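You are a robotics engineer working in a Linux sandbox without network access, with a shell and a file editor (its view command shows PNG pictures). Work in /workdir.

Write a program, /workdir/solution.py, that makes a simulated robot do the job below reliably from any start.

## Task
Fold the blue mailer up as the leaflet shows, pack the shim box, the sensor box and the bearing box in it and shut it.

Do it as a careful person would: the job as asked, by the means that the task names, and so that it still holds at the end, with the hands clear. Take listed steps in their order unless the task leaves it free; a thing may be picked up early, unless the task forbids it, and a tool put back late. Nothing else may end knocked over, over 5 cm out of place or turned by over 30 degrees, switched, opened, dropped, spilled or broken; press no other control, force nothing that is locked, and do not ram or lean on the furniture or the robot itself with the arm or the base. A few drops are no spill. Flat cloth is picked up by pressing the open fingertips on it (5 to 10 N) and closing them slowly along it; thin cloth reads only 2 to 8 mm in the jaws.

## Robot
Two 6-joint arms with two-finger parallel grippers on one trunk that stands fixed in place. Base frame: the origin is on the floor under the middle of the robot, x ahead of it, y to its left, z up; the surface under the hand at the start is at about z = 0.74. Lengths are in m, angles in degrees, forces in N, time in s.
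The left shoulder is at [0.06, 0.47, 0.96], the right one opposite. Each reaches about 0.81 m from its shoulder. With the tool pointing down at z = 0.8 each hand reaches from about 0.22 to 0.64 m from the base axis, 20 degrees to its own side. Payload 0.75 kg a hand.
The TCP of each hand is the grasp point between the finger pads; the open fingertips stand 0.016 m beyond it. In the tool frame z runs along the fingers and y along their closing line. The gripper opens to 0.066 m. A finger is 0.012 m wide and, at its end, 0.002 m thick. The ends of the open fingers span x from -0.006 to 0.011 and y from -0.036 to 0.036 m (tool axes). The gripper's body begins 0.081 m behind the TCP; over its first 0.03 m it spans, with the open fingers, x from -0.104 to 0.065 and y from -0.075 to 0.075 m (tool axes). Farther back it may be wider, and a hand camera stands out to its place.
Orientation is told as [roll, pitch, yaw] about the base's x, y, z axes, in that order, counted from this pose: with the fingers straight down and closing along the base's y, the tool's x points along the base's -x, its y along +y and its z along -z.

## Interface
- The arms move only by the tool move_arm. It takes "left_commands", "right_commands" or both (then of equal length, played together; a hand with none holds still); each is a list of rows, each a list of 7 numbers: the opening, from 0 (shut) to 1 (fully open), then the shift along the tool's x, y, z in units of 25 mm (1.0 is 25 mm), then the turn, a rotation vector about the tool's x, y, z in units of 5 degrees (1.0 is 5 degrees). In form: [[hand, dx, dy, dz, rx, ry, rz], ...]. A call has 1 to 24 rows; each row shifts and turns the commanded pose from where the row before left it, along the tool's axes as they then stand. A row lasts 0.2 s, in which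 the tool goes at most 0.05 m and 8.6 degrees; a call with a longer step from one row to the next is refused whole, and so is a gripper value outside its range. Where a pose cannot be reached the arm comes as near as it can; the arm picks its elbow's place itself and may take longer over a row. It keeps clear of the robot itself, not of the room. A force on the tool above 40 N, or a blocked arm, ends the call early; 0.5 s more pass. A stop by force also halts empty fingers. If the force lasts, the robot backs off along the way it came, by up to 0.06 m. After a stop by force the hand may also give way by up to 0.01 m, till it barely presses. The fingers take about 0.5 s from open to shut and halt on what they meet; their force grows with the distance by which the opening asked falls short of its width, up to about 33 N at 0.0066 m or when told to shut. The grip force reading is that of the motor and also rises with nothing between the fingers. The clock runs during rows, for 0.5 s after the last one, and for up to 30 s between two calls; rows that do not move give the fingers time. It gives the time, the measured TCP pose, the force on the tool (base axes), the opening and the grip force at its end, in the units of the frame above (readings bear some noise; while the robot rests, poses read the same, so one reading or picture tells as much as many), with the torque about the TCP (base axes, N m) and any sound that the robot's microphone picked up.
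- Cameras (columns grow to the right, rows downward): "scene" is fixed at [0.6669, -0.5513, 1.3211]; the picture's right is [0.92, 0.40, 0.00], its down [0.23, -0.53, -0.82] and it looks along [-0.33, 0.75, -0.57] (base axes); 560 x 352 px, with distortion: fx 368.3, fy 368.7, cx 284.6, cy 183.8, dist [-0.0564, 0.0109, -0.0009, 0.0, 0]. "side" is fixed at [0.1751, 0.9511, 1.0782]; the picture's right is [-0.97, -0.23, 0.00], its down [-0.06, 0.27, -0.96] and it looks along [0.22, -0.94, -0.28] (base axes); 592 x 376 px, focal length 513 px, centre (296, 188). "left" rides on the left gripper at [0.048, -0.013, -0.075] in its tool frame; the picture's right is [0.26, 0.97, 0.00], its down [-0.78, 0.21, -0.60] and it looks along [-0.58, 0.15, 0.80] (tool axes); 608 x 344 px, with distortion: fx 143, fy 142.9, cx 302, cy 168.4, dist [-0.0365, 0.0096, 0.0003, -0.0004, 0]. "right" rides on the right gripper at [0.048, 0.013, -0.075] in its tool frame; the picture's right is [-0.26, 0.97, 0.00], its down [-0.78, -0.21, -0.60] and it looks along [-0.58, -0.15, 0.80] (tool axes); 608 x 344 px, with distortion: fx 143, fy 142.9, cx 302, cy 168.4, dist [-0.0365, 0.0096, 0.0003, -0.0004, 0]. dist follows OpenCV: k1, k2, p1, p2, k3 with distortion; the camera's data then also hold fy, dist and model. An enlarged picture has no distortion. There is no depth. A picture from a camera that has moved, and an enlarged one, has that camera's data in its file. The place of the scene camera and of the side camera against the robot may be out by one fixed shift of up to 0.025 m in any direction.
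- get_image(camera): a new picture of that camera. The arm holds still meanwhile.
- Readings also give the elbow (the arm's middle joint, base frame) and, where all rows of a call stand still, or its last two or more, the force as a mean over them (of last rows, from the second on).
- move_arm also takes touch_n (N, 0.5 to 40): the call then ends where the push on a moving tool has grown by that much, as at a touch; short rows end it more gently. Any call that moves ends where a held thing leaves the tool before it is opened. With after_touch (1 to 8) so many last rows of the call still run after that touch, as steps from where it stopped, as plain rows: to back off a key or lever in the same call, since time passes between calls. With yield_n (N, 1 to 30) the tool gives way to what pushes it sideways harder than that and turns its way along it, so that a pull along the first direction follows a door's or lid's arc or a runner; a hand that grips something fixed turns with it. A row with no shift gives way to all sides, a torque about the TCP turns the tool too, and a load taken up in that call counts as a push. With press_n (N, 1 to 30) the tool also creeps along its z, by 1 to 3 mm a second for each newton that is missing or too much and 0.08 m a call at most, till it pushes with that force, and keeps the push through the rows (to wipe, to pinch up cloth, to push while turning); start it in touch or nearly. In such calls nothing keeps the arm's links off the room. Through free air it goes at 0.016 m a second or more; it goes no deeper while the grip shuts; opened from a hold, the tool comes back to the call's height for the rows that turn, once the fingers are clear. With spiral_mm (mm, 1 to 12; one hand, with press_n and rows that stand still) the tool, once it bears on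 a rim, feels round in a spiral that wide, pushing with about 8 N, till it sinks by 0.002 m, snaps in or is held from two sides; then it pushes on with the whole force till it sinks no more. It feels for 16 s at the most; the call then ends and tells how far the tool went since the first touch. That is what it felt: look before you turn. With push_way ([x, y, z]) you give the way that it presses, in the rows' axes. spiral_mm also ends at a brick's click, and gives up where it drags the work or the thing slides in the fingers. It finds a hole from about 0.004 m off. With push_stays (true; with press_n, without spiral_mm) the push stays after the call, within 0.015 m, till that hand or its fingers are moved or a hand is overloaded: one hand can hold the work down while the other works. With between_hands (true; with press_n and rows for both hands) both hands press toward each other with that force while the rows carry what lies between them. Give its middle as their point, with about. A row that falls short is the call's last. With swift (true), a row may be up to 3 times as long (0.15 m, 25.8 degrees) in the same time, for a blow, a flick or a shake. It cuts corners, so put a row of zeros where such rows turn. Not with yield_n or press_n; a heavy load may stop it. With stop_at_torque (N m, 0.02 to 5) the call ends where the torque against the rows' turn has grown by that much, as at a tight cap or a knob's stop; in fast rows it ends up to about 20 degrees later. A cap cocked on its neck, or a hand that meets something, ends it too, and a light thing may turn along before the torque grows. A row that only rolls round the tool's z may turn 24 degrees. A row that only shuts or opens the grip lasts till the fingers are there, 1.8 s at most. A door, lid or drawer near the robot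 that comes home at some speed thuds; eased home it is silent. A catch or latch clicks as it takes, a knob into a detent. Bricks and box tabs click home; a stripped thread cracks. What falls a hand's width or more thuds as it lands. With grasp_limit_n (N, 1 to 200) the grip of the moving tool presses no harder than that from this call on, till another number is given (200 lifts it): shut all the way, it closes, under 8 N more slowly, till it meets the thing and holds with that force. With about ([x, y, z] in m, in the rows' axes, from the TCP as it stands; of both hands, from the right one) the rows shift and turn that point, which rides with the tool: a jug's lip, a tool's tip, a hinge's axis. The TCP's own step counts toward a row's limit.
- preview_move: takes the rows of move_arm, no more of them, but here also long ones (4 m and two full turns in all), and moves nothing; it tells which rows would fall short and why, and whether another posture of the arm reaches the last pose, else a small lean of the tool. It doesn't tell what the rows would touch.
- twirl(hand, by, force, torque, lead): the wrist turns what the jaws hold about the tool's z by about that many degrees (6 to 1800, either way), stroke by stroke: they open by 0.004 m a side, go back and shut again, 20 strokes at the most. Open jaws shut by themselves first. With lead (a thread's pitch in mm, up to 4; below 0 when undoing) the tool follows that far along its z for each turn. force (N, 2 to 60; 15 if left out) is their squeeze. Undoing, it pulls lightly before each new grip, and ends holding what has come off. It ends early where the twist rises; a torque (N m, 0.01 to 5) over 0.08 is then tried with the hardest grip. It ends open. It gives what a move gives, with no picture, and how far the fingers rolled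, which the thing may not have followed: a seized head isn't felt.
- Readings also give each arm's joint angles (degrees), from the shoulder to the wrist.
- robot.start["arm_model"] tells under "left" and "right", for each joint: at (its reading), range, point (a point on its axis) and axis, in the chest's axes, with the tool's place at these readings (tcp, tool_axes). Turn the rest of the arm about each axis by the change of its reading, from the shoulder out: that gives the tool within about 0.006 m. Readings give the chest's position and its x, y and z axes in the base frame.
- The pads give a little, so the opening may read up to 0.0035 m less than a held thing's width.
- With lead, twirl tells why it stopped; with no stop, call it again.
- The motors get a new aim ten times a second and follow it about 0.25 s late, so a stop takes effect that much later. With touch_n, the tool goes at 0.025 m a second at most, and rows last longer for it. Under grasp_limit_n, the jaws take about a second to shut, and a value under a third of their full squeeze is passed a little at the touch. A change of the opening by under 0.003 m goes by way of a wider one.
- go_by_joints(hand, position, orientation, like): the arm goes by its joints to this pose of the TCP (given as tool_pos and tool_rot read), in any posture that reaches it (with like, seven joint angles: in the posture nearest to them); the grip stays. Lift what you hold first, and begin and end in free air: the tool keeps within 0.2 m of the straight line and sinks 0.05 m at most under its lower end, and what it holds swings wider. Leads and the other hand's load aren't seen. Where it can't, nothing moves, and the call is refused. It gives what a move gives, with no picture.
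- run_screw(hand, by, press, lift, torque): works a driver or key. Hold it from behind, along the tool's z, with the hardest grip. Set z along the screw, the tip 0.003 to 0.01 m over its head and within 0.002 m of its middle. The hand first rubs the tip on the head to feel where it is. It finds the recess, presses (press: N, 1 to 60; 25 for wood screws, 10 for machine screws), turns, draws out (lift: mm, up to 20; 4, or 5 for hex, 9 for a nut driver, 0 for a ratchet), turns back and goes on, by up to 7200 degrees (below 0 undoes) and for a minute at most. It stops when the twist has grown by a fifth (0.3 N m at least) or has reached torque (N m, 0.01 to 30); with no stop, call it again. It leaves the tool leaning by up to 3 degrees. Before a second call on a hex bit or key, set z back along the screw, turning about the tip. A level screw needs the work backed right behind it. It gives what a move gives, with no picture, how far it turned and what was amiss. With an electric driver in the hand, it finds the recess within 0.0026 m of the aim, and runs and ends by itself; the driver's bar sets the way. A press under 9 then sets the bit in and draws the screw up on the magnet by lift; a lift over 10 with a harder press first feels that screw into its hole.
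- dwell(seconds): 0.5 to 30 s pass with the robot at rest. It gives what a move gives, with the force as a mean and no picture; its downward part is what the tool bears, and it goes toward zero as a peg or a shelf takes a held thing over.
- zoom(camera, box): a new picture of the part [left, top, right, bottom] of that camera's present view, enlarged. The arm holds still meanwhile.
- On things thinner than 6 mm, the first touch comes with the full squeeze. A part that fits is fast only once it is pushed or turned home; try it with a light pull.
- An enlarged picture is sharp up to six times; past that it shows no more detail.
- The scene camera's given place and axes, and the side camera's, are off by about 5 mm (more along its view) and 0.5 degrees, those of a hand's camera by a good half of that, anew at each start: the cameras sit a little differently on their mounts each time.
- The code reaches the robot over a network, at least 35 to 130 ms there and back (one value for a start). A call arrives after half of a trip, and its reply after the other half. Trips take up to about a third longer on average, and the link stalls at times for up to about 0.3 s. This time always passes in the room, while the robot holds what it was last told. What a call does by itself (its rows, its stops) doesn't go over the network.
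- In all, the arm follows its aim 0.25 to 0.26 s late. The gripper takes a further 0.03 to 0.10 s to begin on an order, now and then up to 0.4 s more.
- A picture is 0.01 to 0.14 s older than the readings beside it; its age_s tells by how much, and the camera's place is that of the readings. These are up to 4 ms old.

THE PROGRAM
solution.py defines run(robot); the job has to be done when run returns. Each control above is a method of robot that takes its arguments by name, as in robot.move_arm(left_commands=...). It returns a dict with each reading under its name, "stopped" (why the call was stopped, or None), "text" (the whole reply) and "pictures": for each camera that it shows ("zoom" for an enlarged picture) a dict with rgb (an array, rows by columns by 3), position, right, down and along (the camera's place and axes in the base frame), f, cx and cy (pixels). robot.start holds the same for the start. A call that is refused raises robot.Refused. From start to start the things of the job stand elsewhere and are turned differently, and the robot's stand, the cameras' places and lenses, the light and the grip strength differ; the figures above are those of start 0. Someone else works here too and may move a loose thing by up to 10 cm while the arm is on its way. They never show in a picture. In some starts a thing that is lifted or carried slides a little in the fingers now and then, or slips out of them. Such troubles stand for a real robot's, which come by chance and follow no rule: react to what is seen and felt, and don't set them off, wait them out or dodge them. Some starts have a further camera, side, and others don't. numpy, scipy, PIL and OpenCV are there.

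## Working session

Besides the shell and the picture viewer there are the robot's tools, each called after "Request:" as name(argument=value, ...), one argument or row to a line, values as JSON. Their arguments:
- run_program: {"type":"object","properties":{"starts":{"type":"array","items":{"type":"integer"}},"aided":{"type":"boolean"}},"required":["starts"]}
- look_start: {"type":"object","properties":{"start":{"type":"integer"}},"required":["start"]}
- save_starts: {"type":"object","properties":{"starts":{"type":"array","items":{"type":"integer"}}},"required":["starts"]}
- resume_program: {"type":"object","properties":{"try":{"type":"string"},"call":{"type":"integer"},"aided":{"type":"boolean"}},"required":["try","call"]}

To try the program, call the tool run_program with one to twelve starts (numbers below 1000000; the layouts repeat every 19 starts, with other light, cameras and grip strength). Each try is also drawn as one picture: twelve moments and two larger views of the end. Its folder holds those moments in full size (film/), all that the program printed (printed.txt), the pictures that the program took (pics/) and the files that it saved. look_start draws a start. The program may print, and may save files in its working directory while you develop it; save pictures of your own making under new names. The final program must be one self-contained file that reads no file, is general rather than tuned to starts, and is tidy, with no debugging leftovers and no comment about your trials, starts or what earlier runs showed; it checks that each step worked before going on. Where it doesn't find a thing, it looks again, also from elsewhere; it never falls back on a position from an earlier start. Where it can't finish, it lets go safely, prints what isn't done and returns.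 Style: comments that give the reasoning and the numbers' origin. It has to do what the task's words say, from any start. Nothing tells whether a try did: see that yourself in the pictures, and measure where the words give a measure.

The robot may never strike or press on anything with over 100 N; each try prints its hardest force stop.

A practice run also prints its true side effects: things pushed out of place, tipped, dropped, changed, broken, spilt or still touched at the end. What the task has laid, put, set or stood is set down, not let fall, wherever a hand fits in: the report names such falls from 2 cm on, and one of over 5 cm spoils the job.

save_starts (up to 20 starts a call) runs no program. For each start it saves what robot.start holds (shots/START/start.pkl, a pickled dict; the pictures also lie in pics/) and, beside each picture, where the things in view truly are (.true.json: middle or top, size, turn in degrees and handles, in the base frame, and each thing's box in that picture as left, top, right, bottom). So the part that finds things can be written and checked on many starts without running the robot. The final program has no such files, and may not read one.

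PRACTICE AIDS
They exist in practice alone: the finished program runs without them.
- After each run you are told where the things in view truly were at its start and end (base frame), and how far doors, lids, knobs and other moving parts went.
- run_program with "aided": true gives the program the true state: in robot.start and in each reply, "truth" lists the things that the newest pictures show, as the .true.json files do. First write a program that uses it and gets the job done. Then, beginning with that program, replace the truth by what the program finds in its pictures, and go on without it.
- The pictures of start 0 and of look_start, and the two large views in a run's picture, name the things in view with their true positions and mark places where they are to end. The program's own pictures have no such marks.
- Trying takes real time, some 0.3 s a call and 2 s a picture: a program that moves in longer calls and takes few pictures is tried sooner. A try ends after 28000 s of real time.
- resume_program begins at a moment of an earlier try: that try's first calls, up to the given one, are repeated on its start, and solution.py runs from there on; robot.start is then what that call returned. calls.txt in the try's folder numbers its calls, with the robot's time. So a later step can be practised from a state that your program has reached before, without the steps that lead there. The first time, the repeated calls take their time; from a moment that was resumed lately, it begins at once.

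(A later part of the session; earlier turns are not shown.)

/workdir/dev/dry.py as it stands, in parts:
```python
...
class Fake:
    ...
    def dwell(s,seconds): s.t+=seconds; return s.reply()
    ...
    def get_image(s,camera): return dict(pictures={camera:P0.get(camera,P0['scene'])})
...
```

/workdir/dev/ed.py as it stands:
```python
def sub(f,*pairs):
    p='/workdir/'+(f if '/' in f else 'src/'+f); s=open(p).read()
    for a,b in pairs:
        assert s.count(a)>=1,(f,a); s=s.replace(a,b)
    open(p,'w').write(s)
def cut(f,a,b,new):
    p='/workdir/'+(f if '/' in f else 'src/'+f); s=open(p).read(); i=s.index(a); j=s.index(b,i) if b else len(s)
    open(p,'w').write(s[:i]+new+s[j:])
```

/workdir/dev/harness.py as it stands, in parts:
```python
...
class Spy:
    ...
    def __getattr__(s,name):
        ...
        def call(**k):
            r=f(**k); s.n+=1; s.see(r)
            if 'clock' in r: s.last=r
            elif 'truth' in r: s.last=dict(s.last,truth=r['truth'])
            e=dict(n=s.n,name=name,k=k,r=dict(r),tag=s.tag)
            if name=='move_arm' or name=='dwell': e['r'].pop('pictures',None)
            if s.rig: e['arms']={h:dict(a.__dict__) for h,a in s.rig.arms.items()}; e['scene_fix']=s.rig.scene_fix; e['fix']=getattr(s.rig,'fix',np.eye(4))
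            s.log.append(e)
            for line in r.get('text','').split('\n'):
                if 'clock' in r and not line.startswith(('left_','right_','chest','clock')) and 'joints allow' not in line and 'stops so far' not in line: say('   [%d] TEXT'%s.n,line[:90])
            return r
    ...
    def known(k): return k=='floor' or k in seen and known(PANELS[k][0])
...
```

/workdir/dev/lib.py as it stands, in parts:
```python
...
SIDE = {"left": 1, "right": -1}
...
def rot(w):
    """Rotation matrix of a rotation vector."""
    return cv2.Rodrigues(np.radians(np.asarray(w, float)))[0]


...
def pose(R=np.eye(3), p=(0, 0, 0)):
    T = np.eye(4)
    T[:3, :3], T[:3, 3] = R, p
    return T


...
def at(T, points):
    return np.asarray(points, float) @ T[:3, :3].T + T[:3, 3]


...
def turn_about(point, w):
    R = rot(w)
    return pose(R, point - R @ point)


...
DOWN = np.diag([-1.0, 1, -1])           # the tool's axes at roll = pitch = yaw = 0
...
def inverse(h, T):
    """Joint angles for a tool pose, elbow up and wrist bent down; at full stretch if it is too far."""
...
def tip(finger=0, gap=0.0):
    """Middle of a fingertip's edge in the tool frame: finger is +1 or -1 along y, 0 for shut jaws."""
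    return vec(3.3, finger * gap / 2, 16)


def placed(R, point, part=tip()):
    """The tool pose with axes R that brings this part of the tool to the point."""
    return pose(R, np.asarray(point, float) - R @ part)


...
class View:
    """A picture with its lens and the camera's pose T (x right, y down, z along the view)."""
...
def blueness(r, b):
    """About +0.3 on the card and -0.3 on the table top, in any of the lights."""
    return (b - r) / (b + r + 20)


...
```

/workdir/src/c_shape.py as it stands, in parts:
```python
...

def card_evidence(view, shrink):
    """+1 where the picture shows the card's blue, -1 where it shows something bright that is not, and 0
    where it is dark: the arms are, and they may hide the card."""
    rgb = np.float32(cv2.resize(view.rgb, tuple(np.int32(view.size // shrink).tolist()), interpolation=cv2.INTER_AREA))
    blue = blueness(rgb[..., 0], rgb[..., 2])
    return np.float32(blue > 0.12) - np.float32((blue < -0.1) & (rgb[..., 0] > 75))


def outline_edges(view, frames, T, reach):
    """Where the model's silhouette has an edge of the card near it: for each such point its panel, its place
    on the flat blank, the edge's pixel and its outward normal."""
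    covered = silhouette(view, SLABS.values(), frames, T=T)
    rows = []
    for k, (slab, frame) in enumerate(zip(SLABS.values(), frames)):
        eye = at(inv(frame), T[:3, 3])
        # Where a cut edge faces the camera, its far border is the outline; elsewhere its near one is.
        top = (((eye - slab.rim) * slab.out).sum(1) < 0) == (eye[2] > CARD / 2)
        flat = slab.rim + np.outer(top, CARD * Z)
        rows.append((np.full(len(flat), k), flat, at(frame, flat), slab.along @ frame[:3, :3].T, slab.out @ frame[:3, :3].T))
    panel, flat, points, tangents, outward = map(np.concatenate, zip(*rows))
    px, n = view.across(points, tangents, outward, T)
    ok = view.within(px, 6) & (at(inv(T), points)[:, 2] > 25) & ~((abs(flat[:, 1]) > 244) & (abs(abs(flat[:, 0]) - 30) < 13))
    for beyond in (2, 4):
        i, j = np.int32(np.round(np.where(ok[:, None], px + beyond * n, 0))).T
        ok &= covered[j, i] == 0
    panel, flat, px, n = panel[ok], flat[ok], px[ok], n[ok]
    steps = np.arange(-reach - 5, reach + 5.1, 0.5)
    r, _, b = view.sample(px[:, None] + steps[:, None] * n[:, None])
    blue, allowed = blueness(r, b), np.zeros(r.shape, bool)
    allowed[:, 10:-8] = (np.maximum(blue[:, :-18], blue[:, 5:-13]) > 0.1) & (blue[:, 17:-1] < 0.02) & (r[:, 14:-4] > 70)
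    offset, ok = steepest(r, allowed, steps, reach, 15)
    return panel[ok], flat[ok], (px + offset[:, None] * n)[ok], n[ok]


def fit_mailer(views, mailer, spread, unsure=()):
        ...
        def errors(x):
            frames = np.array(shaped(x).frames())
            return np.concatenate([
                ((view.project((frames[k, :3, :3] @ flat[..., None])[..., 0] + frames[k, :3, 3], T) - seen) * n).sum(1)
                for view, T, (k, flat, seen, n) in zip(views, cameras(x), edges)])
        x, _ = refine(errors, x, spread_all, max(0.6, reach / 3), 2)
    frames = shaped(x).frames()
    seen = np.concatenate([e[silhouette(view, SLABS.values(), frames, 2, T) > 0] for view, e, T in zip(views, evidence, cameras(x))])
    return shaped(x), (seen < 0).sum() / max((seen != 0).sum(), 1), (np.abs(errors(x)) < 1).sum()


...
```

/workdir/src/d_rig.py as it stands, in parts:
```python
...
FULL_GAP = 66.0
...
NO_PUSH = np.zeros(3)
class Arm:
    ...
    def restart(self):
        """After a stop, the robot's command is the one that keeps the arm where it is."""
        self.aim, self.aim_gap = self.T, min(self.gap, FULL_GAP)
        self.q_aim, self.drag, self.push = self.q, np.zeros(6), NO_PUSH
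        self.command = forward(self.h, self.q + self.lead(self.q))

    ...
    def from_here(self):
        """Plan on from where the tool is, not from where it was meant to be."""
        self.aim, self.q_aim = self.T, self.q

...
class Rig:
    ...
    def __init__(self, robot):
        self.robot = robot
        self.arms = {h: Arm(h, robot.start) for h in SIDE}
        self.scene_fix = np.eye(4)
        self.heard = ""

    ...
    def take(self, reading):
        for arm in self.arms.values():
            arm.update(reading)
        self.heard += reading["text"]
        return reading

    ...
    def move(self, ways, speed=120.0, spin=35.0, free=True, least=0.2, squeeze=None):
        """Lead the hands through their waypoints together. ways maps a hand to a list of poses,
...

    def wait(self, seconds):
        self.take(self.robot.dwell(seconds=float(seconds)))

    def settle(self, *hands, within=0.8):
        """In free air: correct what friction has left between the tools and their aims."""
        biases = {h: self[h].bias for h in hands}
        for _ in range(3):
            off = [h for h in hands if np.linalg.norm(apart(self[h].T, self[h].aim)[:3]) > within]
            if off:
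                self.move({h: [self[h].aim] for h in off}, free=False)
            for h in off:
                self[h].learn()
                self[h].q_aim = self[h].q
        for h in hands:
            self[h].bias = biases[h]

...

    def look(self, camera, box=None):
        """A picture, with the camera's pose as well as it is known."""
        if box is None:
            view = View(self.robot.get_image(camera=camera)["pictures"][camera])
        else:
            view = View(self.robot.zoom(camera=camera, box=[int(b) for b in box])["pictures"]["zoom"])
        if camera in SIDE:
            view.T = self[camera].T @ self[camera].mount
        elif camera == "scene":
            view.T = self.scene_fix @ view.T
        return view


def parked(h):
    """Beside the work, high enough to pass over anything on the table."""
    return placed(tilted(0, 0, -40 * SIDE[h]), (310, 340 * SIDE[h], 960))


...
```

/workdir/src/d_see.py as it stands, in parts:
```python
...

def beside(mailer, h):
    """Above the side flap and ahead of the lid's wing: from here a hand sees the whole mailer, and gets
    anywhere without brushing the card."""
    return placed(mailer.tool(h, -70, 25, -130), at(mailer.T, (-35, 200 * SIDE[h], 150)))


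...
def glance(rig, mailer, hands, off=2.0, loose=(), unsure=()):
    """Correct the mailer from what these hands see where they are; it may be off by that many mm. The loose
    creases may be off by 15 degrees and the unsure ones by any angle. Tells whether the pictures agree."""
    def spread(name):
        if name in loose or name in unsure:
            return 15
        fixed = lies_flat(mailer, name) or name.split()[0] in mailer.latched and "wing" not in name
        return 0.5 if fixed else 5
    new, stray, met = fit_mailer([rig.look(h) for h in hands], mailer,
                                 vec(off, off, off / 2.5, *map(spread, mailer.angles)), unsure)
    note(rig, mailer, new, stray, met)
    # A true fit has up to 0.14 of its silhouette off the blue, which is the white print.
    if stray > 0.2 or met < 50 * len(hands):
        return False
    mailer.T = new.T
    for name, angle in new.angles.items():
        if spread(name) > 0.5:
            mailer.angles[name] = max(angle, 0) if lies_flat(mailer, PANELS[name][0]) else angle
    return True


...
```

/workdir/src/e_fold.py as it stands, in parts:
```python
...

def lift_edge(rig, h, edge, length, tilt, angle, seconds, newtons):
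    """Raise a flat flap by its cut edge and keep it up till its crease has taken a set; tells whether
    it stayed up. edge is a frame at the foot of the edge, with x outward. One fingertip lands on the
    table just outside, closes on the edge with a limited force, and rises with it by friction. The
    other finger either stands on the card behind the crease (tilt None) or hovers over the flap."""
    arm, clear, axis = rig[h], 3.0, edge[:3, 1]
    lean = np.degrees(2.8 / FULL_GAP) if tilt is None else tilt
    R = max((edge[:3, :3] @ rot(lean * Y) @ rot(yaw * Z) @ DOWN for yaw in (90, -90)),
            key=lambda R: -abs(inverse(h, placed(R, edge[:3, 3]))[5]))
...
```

```bash
cd /workdir; cat src/j_lid.py src/k_main.py; cat dev/dry.py; cat dev/ed.py; cat dev/tr.py
```

```text
# ---------------------------------------------------------------- the lid

def from_side(h, frame, slant):
    """Tool axes that come from this hand's side and close across a panel, slanting toward its x."""
    z, y = frame[:3, :3] @ vec(sind(slant), -SIDE[h] * cosd(slant), 0), SIDE[h] * frame[:3, 2]
    return np.array([np.cross(y, z), y, z]).T


def fold_wing(rig, mailer, h):
    """The lid would give way before the wing does, so the other hand holds it upright by the tuck flap,
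    40 mm deep in its jaws."""
    other, upright = OTHER[h], {"back wall": 88, "lid": 0, "tuck flap": 0}
    out = SIDE[other] * mailer.T[:3, 1]

    def grip():
        frame = mailer.frame("tuck flap")
        return placed(from_side(other, frame, -25), at(frame, (239.3 + 22, 38 * SIDE[other], CARD / 2)))
    rig.travel({other: (grip() @ pose(p=-90 * Z), 56)})
    rig.move({other: [grip()]}, 90)
    mailer.angles.update(upright)
    rig.move({other: [(grip(), 0)] + [grip()] * 2}, 30, 15, free=False, squeeze=200)
    trace(rig, "holding %.1f" % rig[other].gap)
    overfold(rig, mailer, h, h + " lid wing", from_side(h, mailer.frame("lid"), -20), 190, 52, {"lid": 6})
    trace(rig, "folded")
    rig.move({other: [(grip(), 40), grip(), grip() @ pose(p=-90 * Z)]}, 90, free=False, least=0.4)


def shut_lid(rig, mailer, h):
    """One hand pinches the tuck flap by its side edge, folds it and swings the lid down in one roll, till
    the flap's end is inside the front wall. The other takes the lid over before it can spring back, and
    presses it shut. The flap is not overbent: its spring against the wall is what keeps the lid down."""
    other, out = OTHER[h], SIDE[h] * mailer.T[:3, 1]

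    def pinch(back, lid, fold):
        frame = mailer.frame("tuck flap", {"back wall": back, "lid": lid, "tuck flap": fold})
        return placed(from_side(h, frame, 10), at(frame, (239.3 + 23, 70.5 * SIDE[h], CARD / 2)))

    def press(lid):
        frame = mailer.frame("lid", {"back wall": 90, "lid": lid})
        return placed(mailer.tool(other, -70, 25, -70), at(frame, (222, 15 * SIDE[other], 0)))
    back, lid, fold = (mailer.angles[name] for name in ("back wall", "lid", "tuck flap"))
    start, end = pinch(back, lid, fold), pinch(90, 66, 98)
    rig.travel({h: (pose(p=60 * out) @ start, 50), other: (pose(p=40 * Z - 150 * out) @ press(60), 0)})
    rig.move({h: [start]}, 80)
    rig.settle(h)
    rig.move({h: [(start, 0)] * 3}, free=False, squeeze=200)
    trace(rig, "pinched %.1f" % rig[h].gap)
    rig.move({h: [pinch(*np.maximum(row, (back, min(lid, 35), fold))) for row in (
        (86, -2, 20), (87, 3, 40), (88, 8, 60), (89, 13, 80), (90, 20, 96), (90, 30, 106), (90, 42, 108), (90, 52, 108),
        (90, 60, 106), (90, 66, 104))]}, 40, 25, free=False)
    mailer.angles.update({"back wall": 90, "lid": 66, "tuck flap": 98})
    rig.move({other: [pose(p=25 * Z) @ press(60), press(60)]}, 100)
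    rig.move({other: [press(66.5)]}, 30, free=False)
    trace(rig, "taken over")
    rig.move({h: [end, (end, 10), end, end, pose(p=30 * out) @ end, pose(p=90 * out + 30 * Z) @ end]}, 60, free=False)
    trace(rig, "let go")
    for a in (76, 84, 91):
        rig.move({other: [(press(a), 0, -5 * Z)]}, 25, free=False)
        trace(rig, "press %.0f" % a)
    rig.wait(10)
    trace(rig, "pressed")
    rig.let_up(other, by=60)
    mailer.angles.update({"lid": 90, "tuck flap": 85})


def close_up(rig, mailer):
    for h in SIDE:
        if mailer.angles[h + " lid wing"] < 85:
            fold_wing(rig, mailer, h)
    survey(rig, mailer, unsure=[h + " lid wing" for h in SIDE])
    if min(mailer.angles[h + " lid wing"] for h in SIDE) >= 85:
        shut_lid(rig, mailer, "left")


# ---------------------------------------------------------------- the job

def back_off(rig):
    """After a mishap: let go, draw each hand back along its fingers, then up and out to its own side."""
    for h, arm in rig.arms.items():
        arm.from_here()
        arm.part, arm.push = tip(), NO_PUSH
    for h, arm in rig.arms.items():
        for way in (lambda T: T, lambda T: pose(p=10 * Z) @ T @ pose(p=-60 * Z), lambda T: pose(p=(-15, 50 * SIDE[h], 70)) @ T):
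            try:
                if arm.aim[2, 3] < TABLE + 230:
                    rig.move({h: [(way(arm.aim), min(arm.gap + 10, FULL_GAP))]}, 70, free=False, least=0.6, squeeze=200)
            except GiveUp:
                arm.from_here()
    for h in SIDE:
        rig.travel({h: (parked(h), FULL_GAP)})


def steps(rig, mailer, boxes):
    """The leaflet's steps: what each brings about, the test for it, the work, and the creases that it bends."""
    angles = mailer.angles
    yield ("the blank at the work place", lambda: angles["back wall"] > 20 or np.linalg.norm(apart(mailer.T, FIRST)) < 12,
           lambda: shift_blank(rig, mailer, FIRST), [])
    for wall in ("back wall", "front wall"):
        yield "the %s raised" % wall, lambda: angles[wall] > 30, lambda: raise_wall(rig, mailer, wall), [wall]
        yield "the %s upright" % wall, lambda: angles[wall] > 76, lambda: overbend(rig, mailer, wall, 151), [wall]
    for h in SIDE:
        ears = [h + " front ear", h + " back ear"]
        yield "the %s ears in" % h, lambda: min(map(angles.get, ears)) > 75, lambda: fold_ears(rig, mailer, h), ears
    for h in SIDE:
        yield "the %s wall latched" % h, lambda: h in mailer.latched, lambda: fold_side(rig, mailer, h), side_creases(h)
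    for name in STACK:
        yield "the %s packed" % name, lambda: name not in boxes, lambda: pack(rig, mailer, boxes, name), []
    wings = [h + " lid wing" for h in SIDE]
    yield ("the lid shut", lambda: angles["back wall"] + angles["lid"] > 168 and min(map(angles.get, wings)) > 75,
           lambda: close_up(rig, mailer), ["lid", "tuck flap"] + wings)


def do_job(rig, left):
    blank = spot_blank(rig.look("scene"))[0]
    rig.move({h: [parked(h)] for h in SIDE}, 200, 40)
    mailer, boxes = Mailer(calibrate(rig, blank)), dict.fromkeys(BOXES)
    begun(rig, mailer, boxes)
    work_through(rig, mailer, boxes)


def work_through(rig, mailer, boxes):
    for what, done, work, creases in steps(rig, mailer, boxes):
        for attempt in range(5):
            if done():
                break
            if attempt == 4:
                raise GiveUp("could not get " + what)
            stage(rig, mailer, boxes, what, attempt)
            try:
                if len(mailer.latched) < 2:
                    clear_table(rig, mailer, boxes)
                work()
            except GiveUp as trouble:
                print("On the way to %s: %s" % (what, trouble))
                mishap(rig, trouble)
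                back_off(rig)
            survey(rig, mailer, unsure=creases)


def clear_table(rig, mailer, boxes):
    spot_boxes(rig, boxes)
    for name in boxes:
        if boxes[name] is None:
            find_box(rig, mailer, boxes, name)
    for name in sorted(boxes, key=lambda name: -abs(boxes[name][1, 3])):
        if in_the_way(mailer, name, boxes[name]):
            park(rig, mailer, boxes, name)
# dry run of solution.py with ideal arms: catches reach errors, python errors and clashes with table/plate/other arm
import sys,os,pickle,glob; sys.path.insert(0,'/workdir/dev')
import plan; from plan import *
os.makedirs('/tmp/dry',exist_ok=True); os.chdir('/tmp/dry')
G={'__name__':'x'}; exec(compile(open('/workdir/solution.py').read(),'solution.py','exec'),G)
N=int(sys.argv[1]) if len(sys.argv)>1 else 1
if G['CK']:
    last=dict(pickle.load(open(G['CK'],'rb'))['last'],text='')
else: last=start(N)
P0=pickle.load(open(G['CK'],'rb'))['start0'] if G['CK'] else last['pictures']
def dense(P): return np.vstack([P[:,None]*(1-t)+P[None]*t for t in (0,.15,.3,.5)]).reshape(-1,3)
class Fake:
    Refused=RuntimeError; start=last; rig=None; t=0; seen={}
    def reply(s):
        r=dict(last,stopped=None,text='',clock=s.t)
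        for h,a in s.rig.arms.items():
            T=forward(h,a.q_aim); R=T[:3,:3]@DOWN.T
            r[h+'_tool_pos']=list(T[:3,3]/1000); r[h+'_tool_rot']=list(np.degrees([np.arctan2(R[2,1],R[2,2]),-np.arcsin(R[2,0]),np.arctan2(R[1,0],R[0,0])])); r[h+'_finger_gap']=a.aim_gap/1000
        return r
    def move_arm(s,**k): s.t+=.5+.2*len(k.get('left_commands',k.get('right_commands'))); return s.reply()
    def dwell(s,seconds): s.t+=seconds; return s.reply()
    def go_by_joints(s,**k): return s.reply()
    def get_image(s,camera): return dict(pictures={camera:P0.get(camera,P0['scene'])})
    def zoom(s,camera,box): return dict(pictures={'zoom':P0['scene']})
fake=Fake(); b=G['begin']
def begin(*a):
    r,st=b(*a); fake.rig=r; return r,st
G['begin']=begin; row=G['Arm'].row; worst={}; cnt=[0]
def spy(a,T,gap,push):
    o=row(a,T,gap,push); cnt[0]+=1
    if cnt[0]%3==0:
        f=sys._getframe(); ls=[]; free=False
        while f:
            if f.f_code.co_name=='move' and f.f_code.co_filename=='solution.py': free=f.f_locals['free']
            if f.f_code.co_filename=='solution.py' and f.f_code.co_name not in('move','travel','hold','let_up','settle','run'): ls.append('%s:%d'%(f.f_code.co_name,f.f_lineno))
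            f=f.f_back
        other=fake.rig[OTHER[a.h]]; W={k:RM[k] for k in('table','plate')}; W.update({'o_'+k:v for k,v in arm(other.h,other.aim,other.aim_gap).items()})
        found=[(d,x+'/'+y) for d,x,y in gaps(a.h,T,gap,W) if not(y=='table' and x[0] in 'tf' and x!='fore') and d<(4 if y=='table' else 12)]
        m=G['TR']['m']
        if free and m is not None:
            ang={G['SHORT'][k]:v for k,v in m.angles.items()}; F=frames(ang)
            found+=[(d,x+'/'+y) for d,x,y in gaps(a.h,T,gap,{n:SL[n].at(m.T@F[n]) for n in SL}) if d<(-2 if x[:3]=='tip' else 4)]
        if not any(l.startswith(('pack','park','find_box')) for l in ls): LOW.extend(p for H in arm(a.h,T,gap).values() if H.lo[2]<766 for p in dense(H.P) if p[2]<764)
        if slack(a.h,T)<5: found.append((slack(a.h,T),'slack'))
        for d,w in found: k=(ls[0],a.h,w); worst[k]=min(worst.get(k,99),d)
    return o
for f in ('roll_flap','lift_edge','catch_flap'): G[f]=(lambda g:lambda *a,**k:g(*a,**k) or True)(G[f])
G['holds']=lambda *a:True
G['DRY']=True; G['glance']=lambda *a,**k:True; G['calibrate']=lambda rig,b:true_blank(N)
TT=true_things(N); BX={k:on_table(*1000*np.array(TT[k]['centre'][:2]),TT[k]['yaw']) for k in G['BOXES']}
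G['spot_box']=lambda v,name,z=0,near=None:(BX[name] if near is None else near,1)
G['checkpoint']=G['note_box']=G['boxes_now']=lambda *a,**k:None
_ob=G['overbend']; G['overbend']=lambda rig,m,w,a:(_ob(rig,m,w,a),m.angles.update({w:84}),setattr(m,'T',on_table(*map(float,os.environ.get('AT','425,0,0').split(','))) if w[0]=='f' else m.T))
LOW=[]
G['Arm'].row=spy; G['run'](fake)
out=open('out.txt').read() if G['_out'] else ''
if 'Traceback' in out: print(out[out.index('Traceback'):][-700:])
print(*[l for l in out.split('\n') if 'MISHAP' in l or 'DONE' in l or os.environ.get('V') and 'STAGE' in l],sep='\n'); np.save('/tmp/dry/low.npy',np.array(LOW))
by={}
for (l,h,w),v in worst.items(): by.setdefault(l+' '+h[0],[]).append((v,w))
print('dry: %.0f s'%fake.t,'; '.join(k+' '+','.join('%s %.0f'%(w,v) for v,w in sorted(x)[:3]) for k,x in by.items()))
def sub(f,*pairs):
    p='/workdir/'+(f if '/' in f else 'src/'+f); s=open(p).read()
    for a,b in pairs:
        assert s.count(a)>=1,(f,a); s=s.replace(a,b)
    open(p,'w').write(s)
def cut(f,a,b,new):
    p='/workdir/'+(f if '/' in f else 'src/'+f); s=open(p).read(); i=s.index(a); j=s.index(b,i) if b else len(s)
    open(p,'w').write(s[:i]+new+s[j:])
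# tr.py run first last [hands] [finger] [only]: tips in the true mailer frame, error, force, truth per call
from model import *
import re; from lib import PANELS
src=open('/workdir/dev/harness.py').read(); exec(src[src.index('SHORT='):src.index('def checkpoint')]); exec(src[src.index('PIV='):src.index('def aided')])
d=sys.argv[1] if sys.argv[1]!='-' else sorted(glob.glob('/workdir/runs/*'))[-1]
if not d.startswith('runs') and not d.startswith('/'): d=sorted(glob.glob('/workdir/runs/*_start'+d))[-1]
L=pickle.load(open(d+'/log.pkl','rb')); hands=[h for h in SIDE if len(sys.argv)<5 or h[0] in sys.argv[4]]
fin=int(sys.argv[5]) if len(sys.argv)>5 else 0
only=sys.argv[6].replace(',',' ') if len(sys.argv)>6 else None
class O: pass
for e in L:
    if 'clock' not in e['r']: continue
    r=O(); r.robot=O(); r.robot.last=e['r']
    if not int(sys.argv[2])-3<=e['n']<=int(sys.argv[3]): continue
    s='%d t%.0f'%(e['n'],e['r']['clock'])
    try: M=e.get('fix',np.eye(4))@true_place(r)
    except Exception: M=on_table(0,0,0)
    if e['n']<int(sys.argv[2]) or e['name']=='get_image': continue
    for h in hands:
        a=Arm.__new__(Arm); a.__dict__.update(e['arms'][h]); a.update(e['r']); part=tip(fin*SIDE[h],a.gap)
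        I=lambda v:np.round(v).astype(int)
        p=at(inv(M)@a.T,part); s+=' %s%s e%s F%s g%.0f'%(h[0],I(p),I(at(inv(M)@a.aim,part)-p),I(a.force@M[:3,:3]),a.gap)
    print(re.sub(r'\s+',' ',s).replace('[ ','['),truth(r,only),'STOP' if e['r'].get('stopped') else '')
```

```bash
cd /workdir; cp -r src src_076; cd dev; cat > e1.py <<'EOF'
from ed import *
# ---- rig
cut('d_rig.py','    def wait(self, seconds):','    def settle(','''    def wait(self, seconds):
        """Let time pass. A firm push may creep up to the force limit, and is then taken up again more lightly."""
        if self.take(self.robot.dwell(seconds=float(seconds)))["stopped"]:
            stay = {h: [(arm.aim, arm.aim_gap, 0.8 * arm.push)] for h, arm in self.arms.items()}
            for arm in self.arms.values():
                arm.restart()
            self.move(stay, 40, 20, free=False, least=1.0)

''')
sub('d_rig.py',('        self.scene_fix = np.eye(4)\n',''))
cut('d_rig.py','    def look(self, camera, box=None):','def parked(h)','''    def look(self, camera):
        """A picture, with the camera's pose as well as it is known."""
        view = View(self.robot.get_image(camera=camera)["pictures"][camera])
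        if camera in SIDE:
            view.T = self[camera].T @ self[camera].mount
        return view


''')
sub('dev/harness.py',("e['scene_fix']=s.rig.scene_fix; ","e['scene_fix']=np.eye(4); "))
# ---- seeing
cut('c_shape.py','def card_evidence(','def outline_edges','''def card_evidence(view, shrink):
    """+1 where the picture shows the card's blue, -1 where it shows the table's brown, -0.6 where it is bright
    and grey (the room, but also the card's print), and 0 where it is dark: the arms are, and they may hide the card."""
    rgb = np.float32(cv2.resize(view.rgb, tuple(np.int32(view.size // shrink).tolist()), interpolation=cv2.INTER_AREA))
    red, blue = rgb[..., 0], blueness(rgb[..., 0], rgb[..., 2])
    return np.float32(np.select([blue > 0.12, (blue < -0.1) & (red > 75), (blue < 0.04) & (red > 110)], [1, -1, -0.6]))


''')
sub('c_shape.py',('(seen < 0).sum() / max((seen != 0).sum(), 1)','-seen[seen < 0].sum() / max(np.abs(seen).sum(), 1)'))
sub('d_see.py',('def beside(mailer, h):','def beside(mailer, h, x=-35):'),('at(mailer.T, (-35, 200 * SIDE[h], 150))','at(mailer.T, (x, (209 + x / 4) * SIDE[h], 150))'),
 ('''    # A true fit has up to 0.14 of its silhouette off the blue, which is the white print.
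    if stray > 0.2 or''','''    # A true fit has up to 0.17 of its silhouette off the blue, which is the white print.
    if stray > 0.23 or'''),
 ('''        return 0.5 if fixed else 5
''','''        return 0.5 if fixed else 10 if name == "lid" else 5
'''))
# ---- lifting the ear
cut('e_fold.py','def lift_edge(',None,'''def lift_ear(rig, mailer, end):
    """Raise a flat left ear by its cut edge and keep it at 30 degrees till its crease has taken a set; tells
    whether it stayed up. One fingertip stands on the wall behind the crease. The other lands on the table
    3 mm outside the edge, closes on it with a light force, and rises with it by friction."""
    arm, edge = rig["left"], mailer.T @ pose(rot(90 * Z), (92 * end, 142.5, 0))
    axis, shut = edge[:3, 1], FULL_GAP - 20
    R = max((edge[:3, :3] @ rot(np.degrees(2.8 / FULL_GAP) * Y) @ rot(yaw * Z) @ DOWN for yaw in (90, -90)),
            key=lambda R: -abs(inverse("left", placed(R, edge[:3, 3]))[5]))
    finger = np.sign(R[:, 1] @ edge[:3, 0])

    def to(z):
        return placed(R, at(edge, (3, 0, z)), tip(finger, FULL_GAP))
    rig.move({"left": [(to(35), FULL_GAP)]}, 200, 50)
    rig.move({"left": [to(8)]}, 60)
    rig.settle("left", within=1.5)
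    rig.move({"left": [to(-2)]}, 15, free=False)
    arm.from_here()
    arm.part, arm.drag, arm.push = tip(-finger, FULL_GAP), np.zeros(6), -10 * Z
    pivot, T = at(arm.T, arm.part), pose(p=-1.5 * edge[:3, 0]) @ arm.T
    rig.move({"left": [(turn_about(pivot, 0.5 * axis) @ T, shut)] * 5}, free=False, squeeze=5.5)
    # The ear is 52.5 mm long and the fingertips are 63 mm apart, so the hand turns less than the ear.
    rig.move({"left": [turn_about(pivot, -a * 52.5 / 63 * axis) @ T for a in np.linspace(0, 30, 11)[1:]]},
             20, 10, free=False)
    if arm.gap > shut + 2:
        rig.wait(5)
    held = arm.gap > shut + 2
    arm.from_here()
    arm.part, arm.push = tip(), NO_PUSH
    rig.move({"left": [(arm.aim, FULL_GAP), pose(p=15 * Z + 6 * edge[:3, 0]) @ arm.aim]}, 60, free=False, least=0.4)
    return held
''')
sub('dev/dry.py',("'lift_edge'","'lift_ear'"))
EOF
python3 e1.py; cd ..; for s in 19 20 22 28; do grep -n "lifted" runs/076_start$s/out.txt; done; python3 dev/tr.py 28 40 75 l 1 B,Lbe | head -40
```

```text
13:  lifted #97 t128 l[91 118 25] e[0 -2 1] r[-20 -146 141] e[0 -4 -1] M(344,2,1 y-1 t0) B=0 lid=0
32:  lifted #182 t274 l[-90 120 27] e[-2 -1 -1] r[-20 -144 141] e[-1 -2 -1] M(399,4,1 y5 t0) F=0
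8:  lifted #69 t93 l[92 117 26] e[-1 0 2] r[-21 -145 141] e[0 -4 -1] M(336,-7,0 y4 t0) B=0 lid=0
28:  lifted #154 t238 l[-93 120 28] e[0 1 0] r[-19 -143 139] e[-2 -3 1] M(404,-2,1 y9 t0) F=0
19:  lifted #107 t156 l[93 119 26] e[-2 -1 1] r[-19 -145 142] e[-1 -3 -2] M(345,1,1 y-2 t0) B=0 lid=0
38:  lifted #191 t310 l[-92 123 25] e[-1 -3 2] r[-17 -145 139] e[-1 -2 1] M(403,1,0 y4 t0) F=0
11:  lifted #85 t116 l[92 120 25] e[1 -2 1] r[-19 -146 141] e[-1 -2 -1] M(343,12,1 y-1 t0) B=0 lid=0
27:  lifted #191 t264 l[95 129 15] e[0 -12 2] r[-20 -152 140] e[0 0 0] M(397,13,1 y-13 t0) B=0 lid=0
40 t48 l[186 264 29] e[-1 1 0] F[0 1 -6] g45 M(295,95,0 y-12 t0) B=0 Lbe=0 
41 t51 l[191 364 30] e[-1 -2 -1] F[-16 -2 2] g45 M(295,95,0 y-12 t0) B=0 Lbe=0 
42 t52 l[189 361 14] e[1 1 1] F[-2 0 3] g45 M(295,95,0 y-12 t0) B=0 Lbe=0 
43 t53 l[190 362 13] e[0 0 2] F[11 1 -6] g45 M(295,95,0 y-12 t0) B=0 Lbe=0 
44 t54 l[191 362 15] e[-1 0 0] F[17 1 -5] g45 M(295,95,0 y-12 t0) B=0 Lbe=0 
45 t55 l[190 360 4] e[0 2 -1] F[-10 0 4] g45 M(295,95,0 y-12 t0) B=0 Lbe=0 
46 t56 l[189 367 4] e[-1 0 1] F[1 0 2] g58 M(295,95,0 y-12 t0) B=0 Lbe=0 
47 t58 l[190 367 106] e[-2 2 -1] F[1 0 -6] g58 M(295,95,0 y-12 t0) Lbe=0 
48 t60 l[193 366 109] e[-3 1 -3] F[1 0 -4] g58 M(295,95,0 y-12 t0) Lbe=0 
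50 t62 l[194 368 110] e[-3 0 -5] F[14 1 -2] g58 M(295,95,0 y-12 t0) Lbe=0 
51 t63 l[194 368 110] e[-3 0 -5] F[14 1 -1] g58 M(295,95,0 y-12 t0) Lbe=0 
52 t64 l[194 368 111] e[-3 0 -5] F[14 0 -2] g58 M(295,95,0 y-12 t0) Lbe=0 
53 t65 l[194 368 111] e[-3 0 -6] F[12 1 -1] g58 M(295,95,0 y-12 t0) Lbe=0 
54 t66 l[194 368 111] e[-3 0 -6] F[12 1 -2] g58 M(295,95,0 y-12 t0) Lbe=0 
55 t68 l[192 368 112] e[-3 0 -6] F[12 1 -1] g58 M(295,95,0 y-12 t0) Lbe=0 
56 t69 l[192 368 112] e[-3 0 -6] F[11 1 -2] g58 M(295,95,0 y-12 t0) Lbe=0 
57 t70 l[192 368 112] e[-3 0 -7] F[10 2 -2] g58 M(295,95,0 y-12 t0) Lbe=0 
58 t70 l[192 368 112] e[-3 0 -7] F[9 2 -2] g58 M(295,95,0 y-12 t0) Lbe=0 
59 t72 l[193 368 112] e[-4 0 -7] F[10 0 -1] g58 M(295,95,0 y-12 t0) Lbe=0 
60 t73 l[192 368 113] e[-4 0 -8] F[9 1 -1] g58 M(295,95,0 y-12 t0) Lbe=0 
61 t74 l[193 368 113] e[-4 0 -8] F[8 0 -2] g58 M(295,95,0 y-12 t0) Lbe=0 
62 t78 l[1 150 54] e[-1 0 0] F[7 -2 -4] g0 M(295,95,0 y-12 t0) B=0 Lbe=0 
63 t79 l[-1 150 11] e[1 0 -1] F[2 0 4] g0 M(295,95,0 y-12 t0) B=0 Lbe=0 
64 t80 l[1 149 3] e[-1 1 -2] F[-5 3 13] g0 M(296,95,0 y-12 t0) B=0 Lbe=0 
65 t82 l[1 148 3] e[0 0 0] F[1 1 7] g0 M(296,95,0 y-12 t0) B=0 Lbe=0 
66 t85 l[3 138 4] e[-2 0 0] F[-7 9 12] g0 M(342,15,1 y-1 t0) B=0 Lbe=0 
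67 t87 l[2 137 54] e[1 1 0] F[2 -1 -6] g0 M(342,14,1 y-1 t0) B=0 Lbe=0 
68 t91 l[-13 171 162] e[3 -1 0] F[5 -6 -2] g66 M(342,14,1 y-1 t0) Lbe=0 
74 t97 l[92 202 125] e[0 0 0] F[-8 4 -1] g66 M(342,14,1 y-1 t0) Lbe=0 
```

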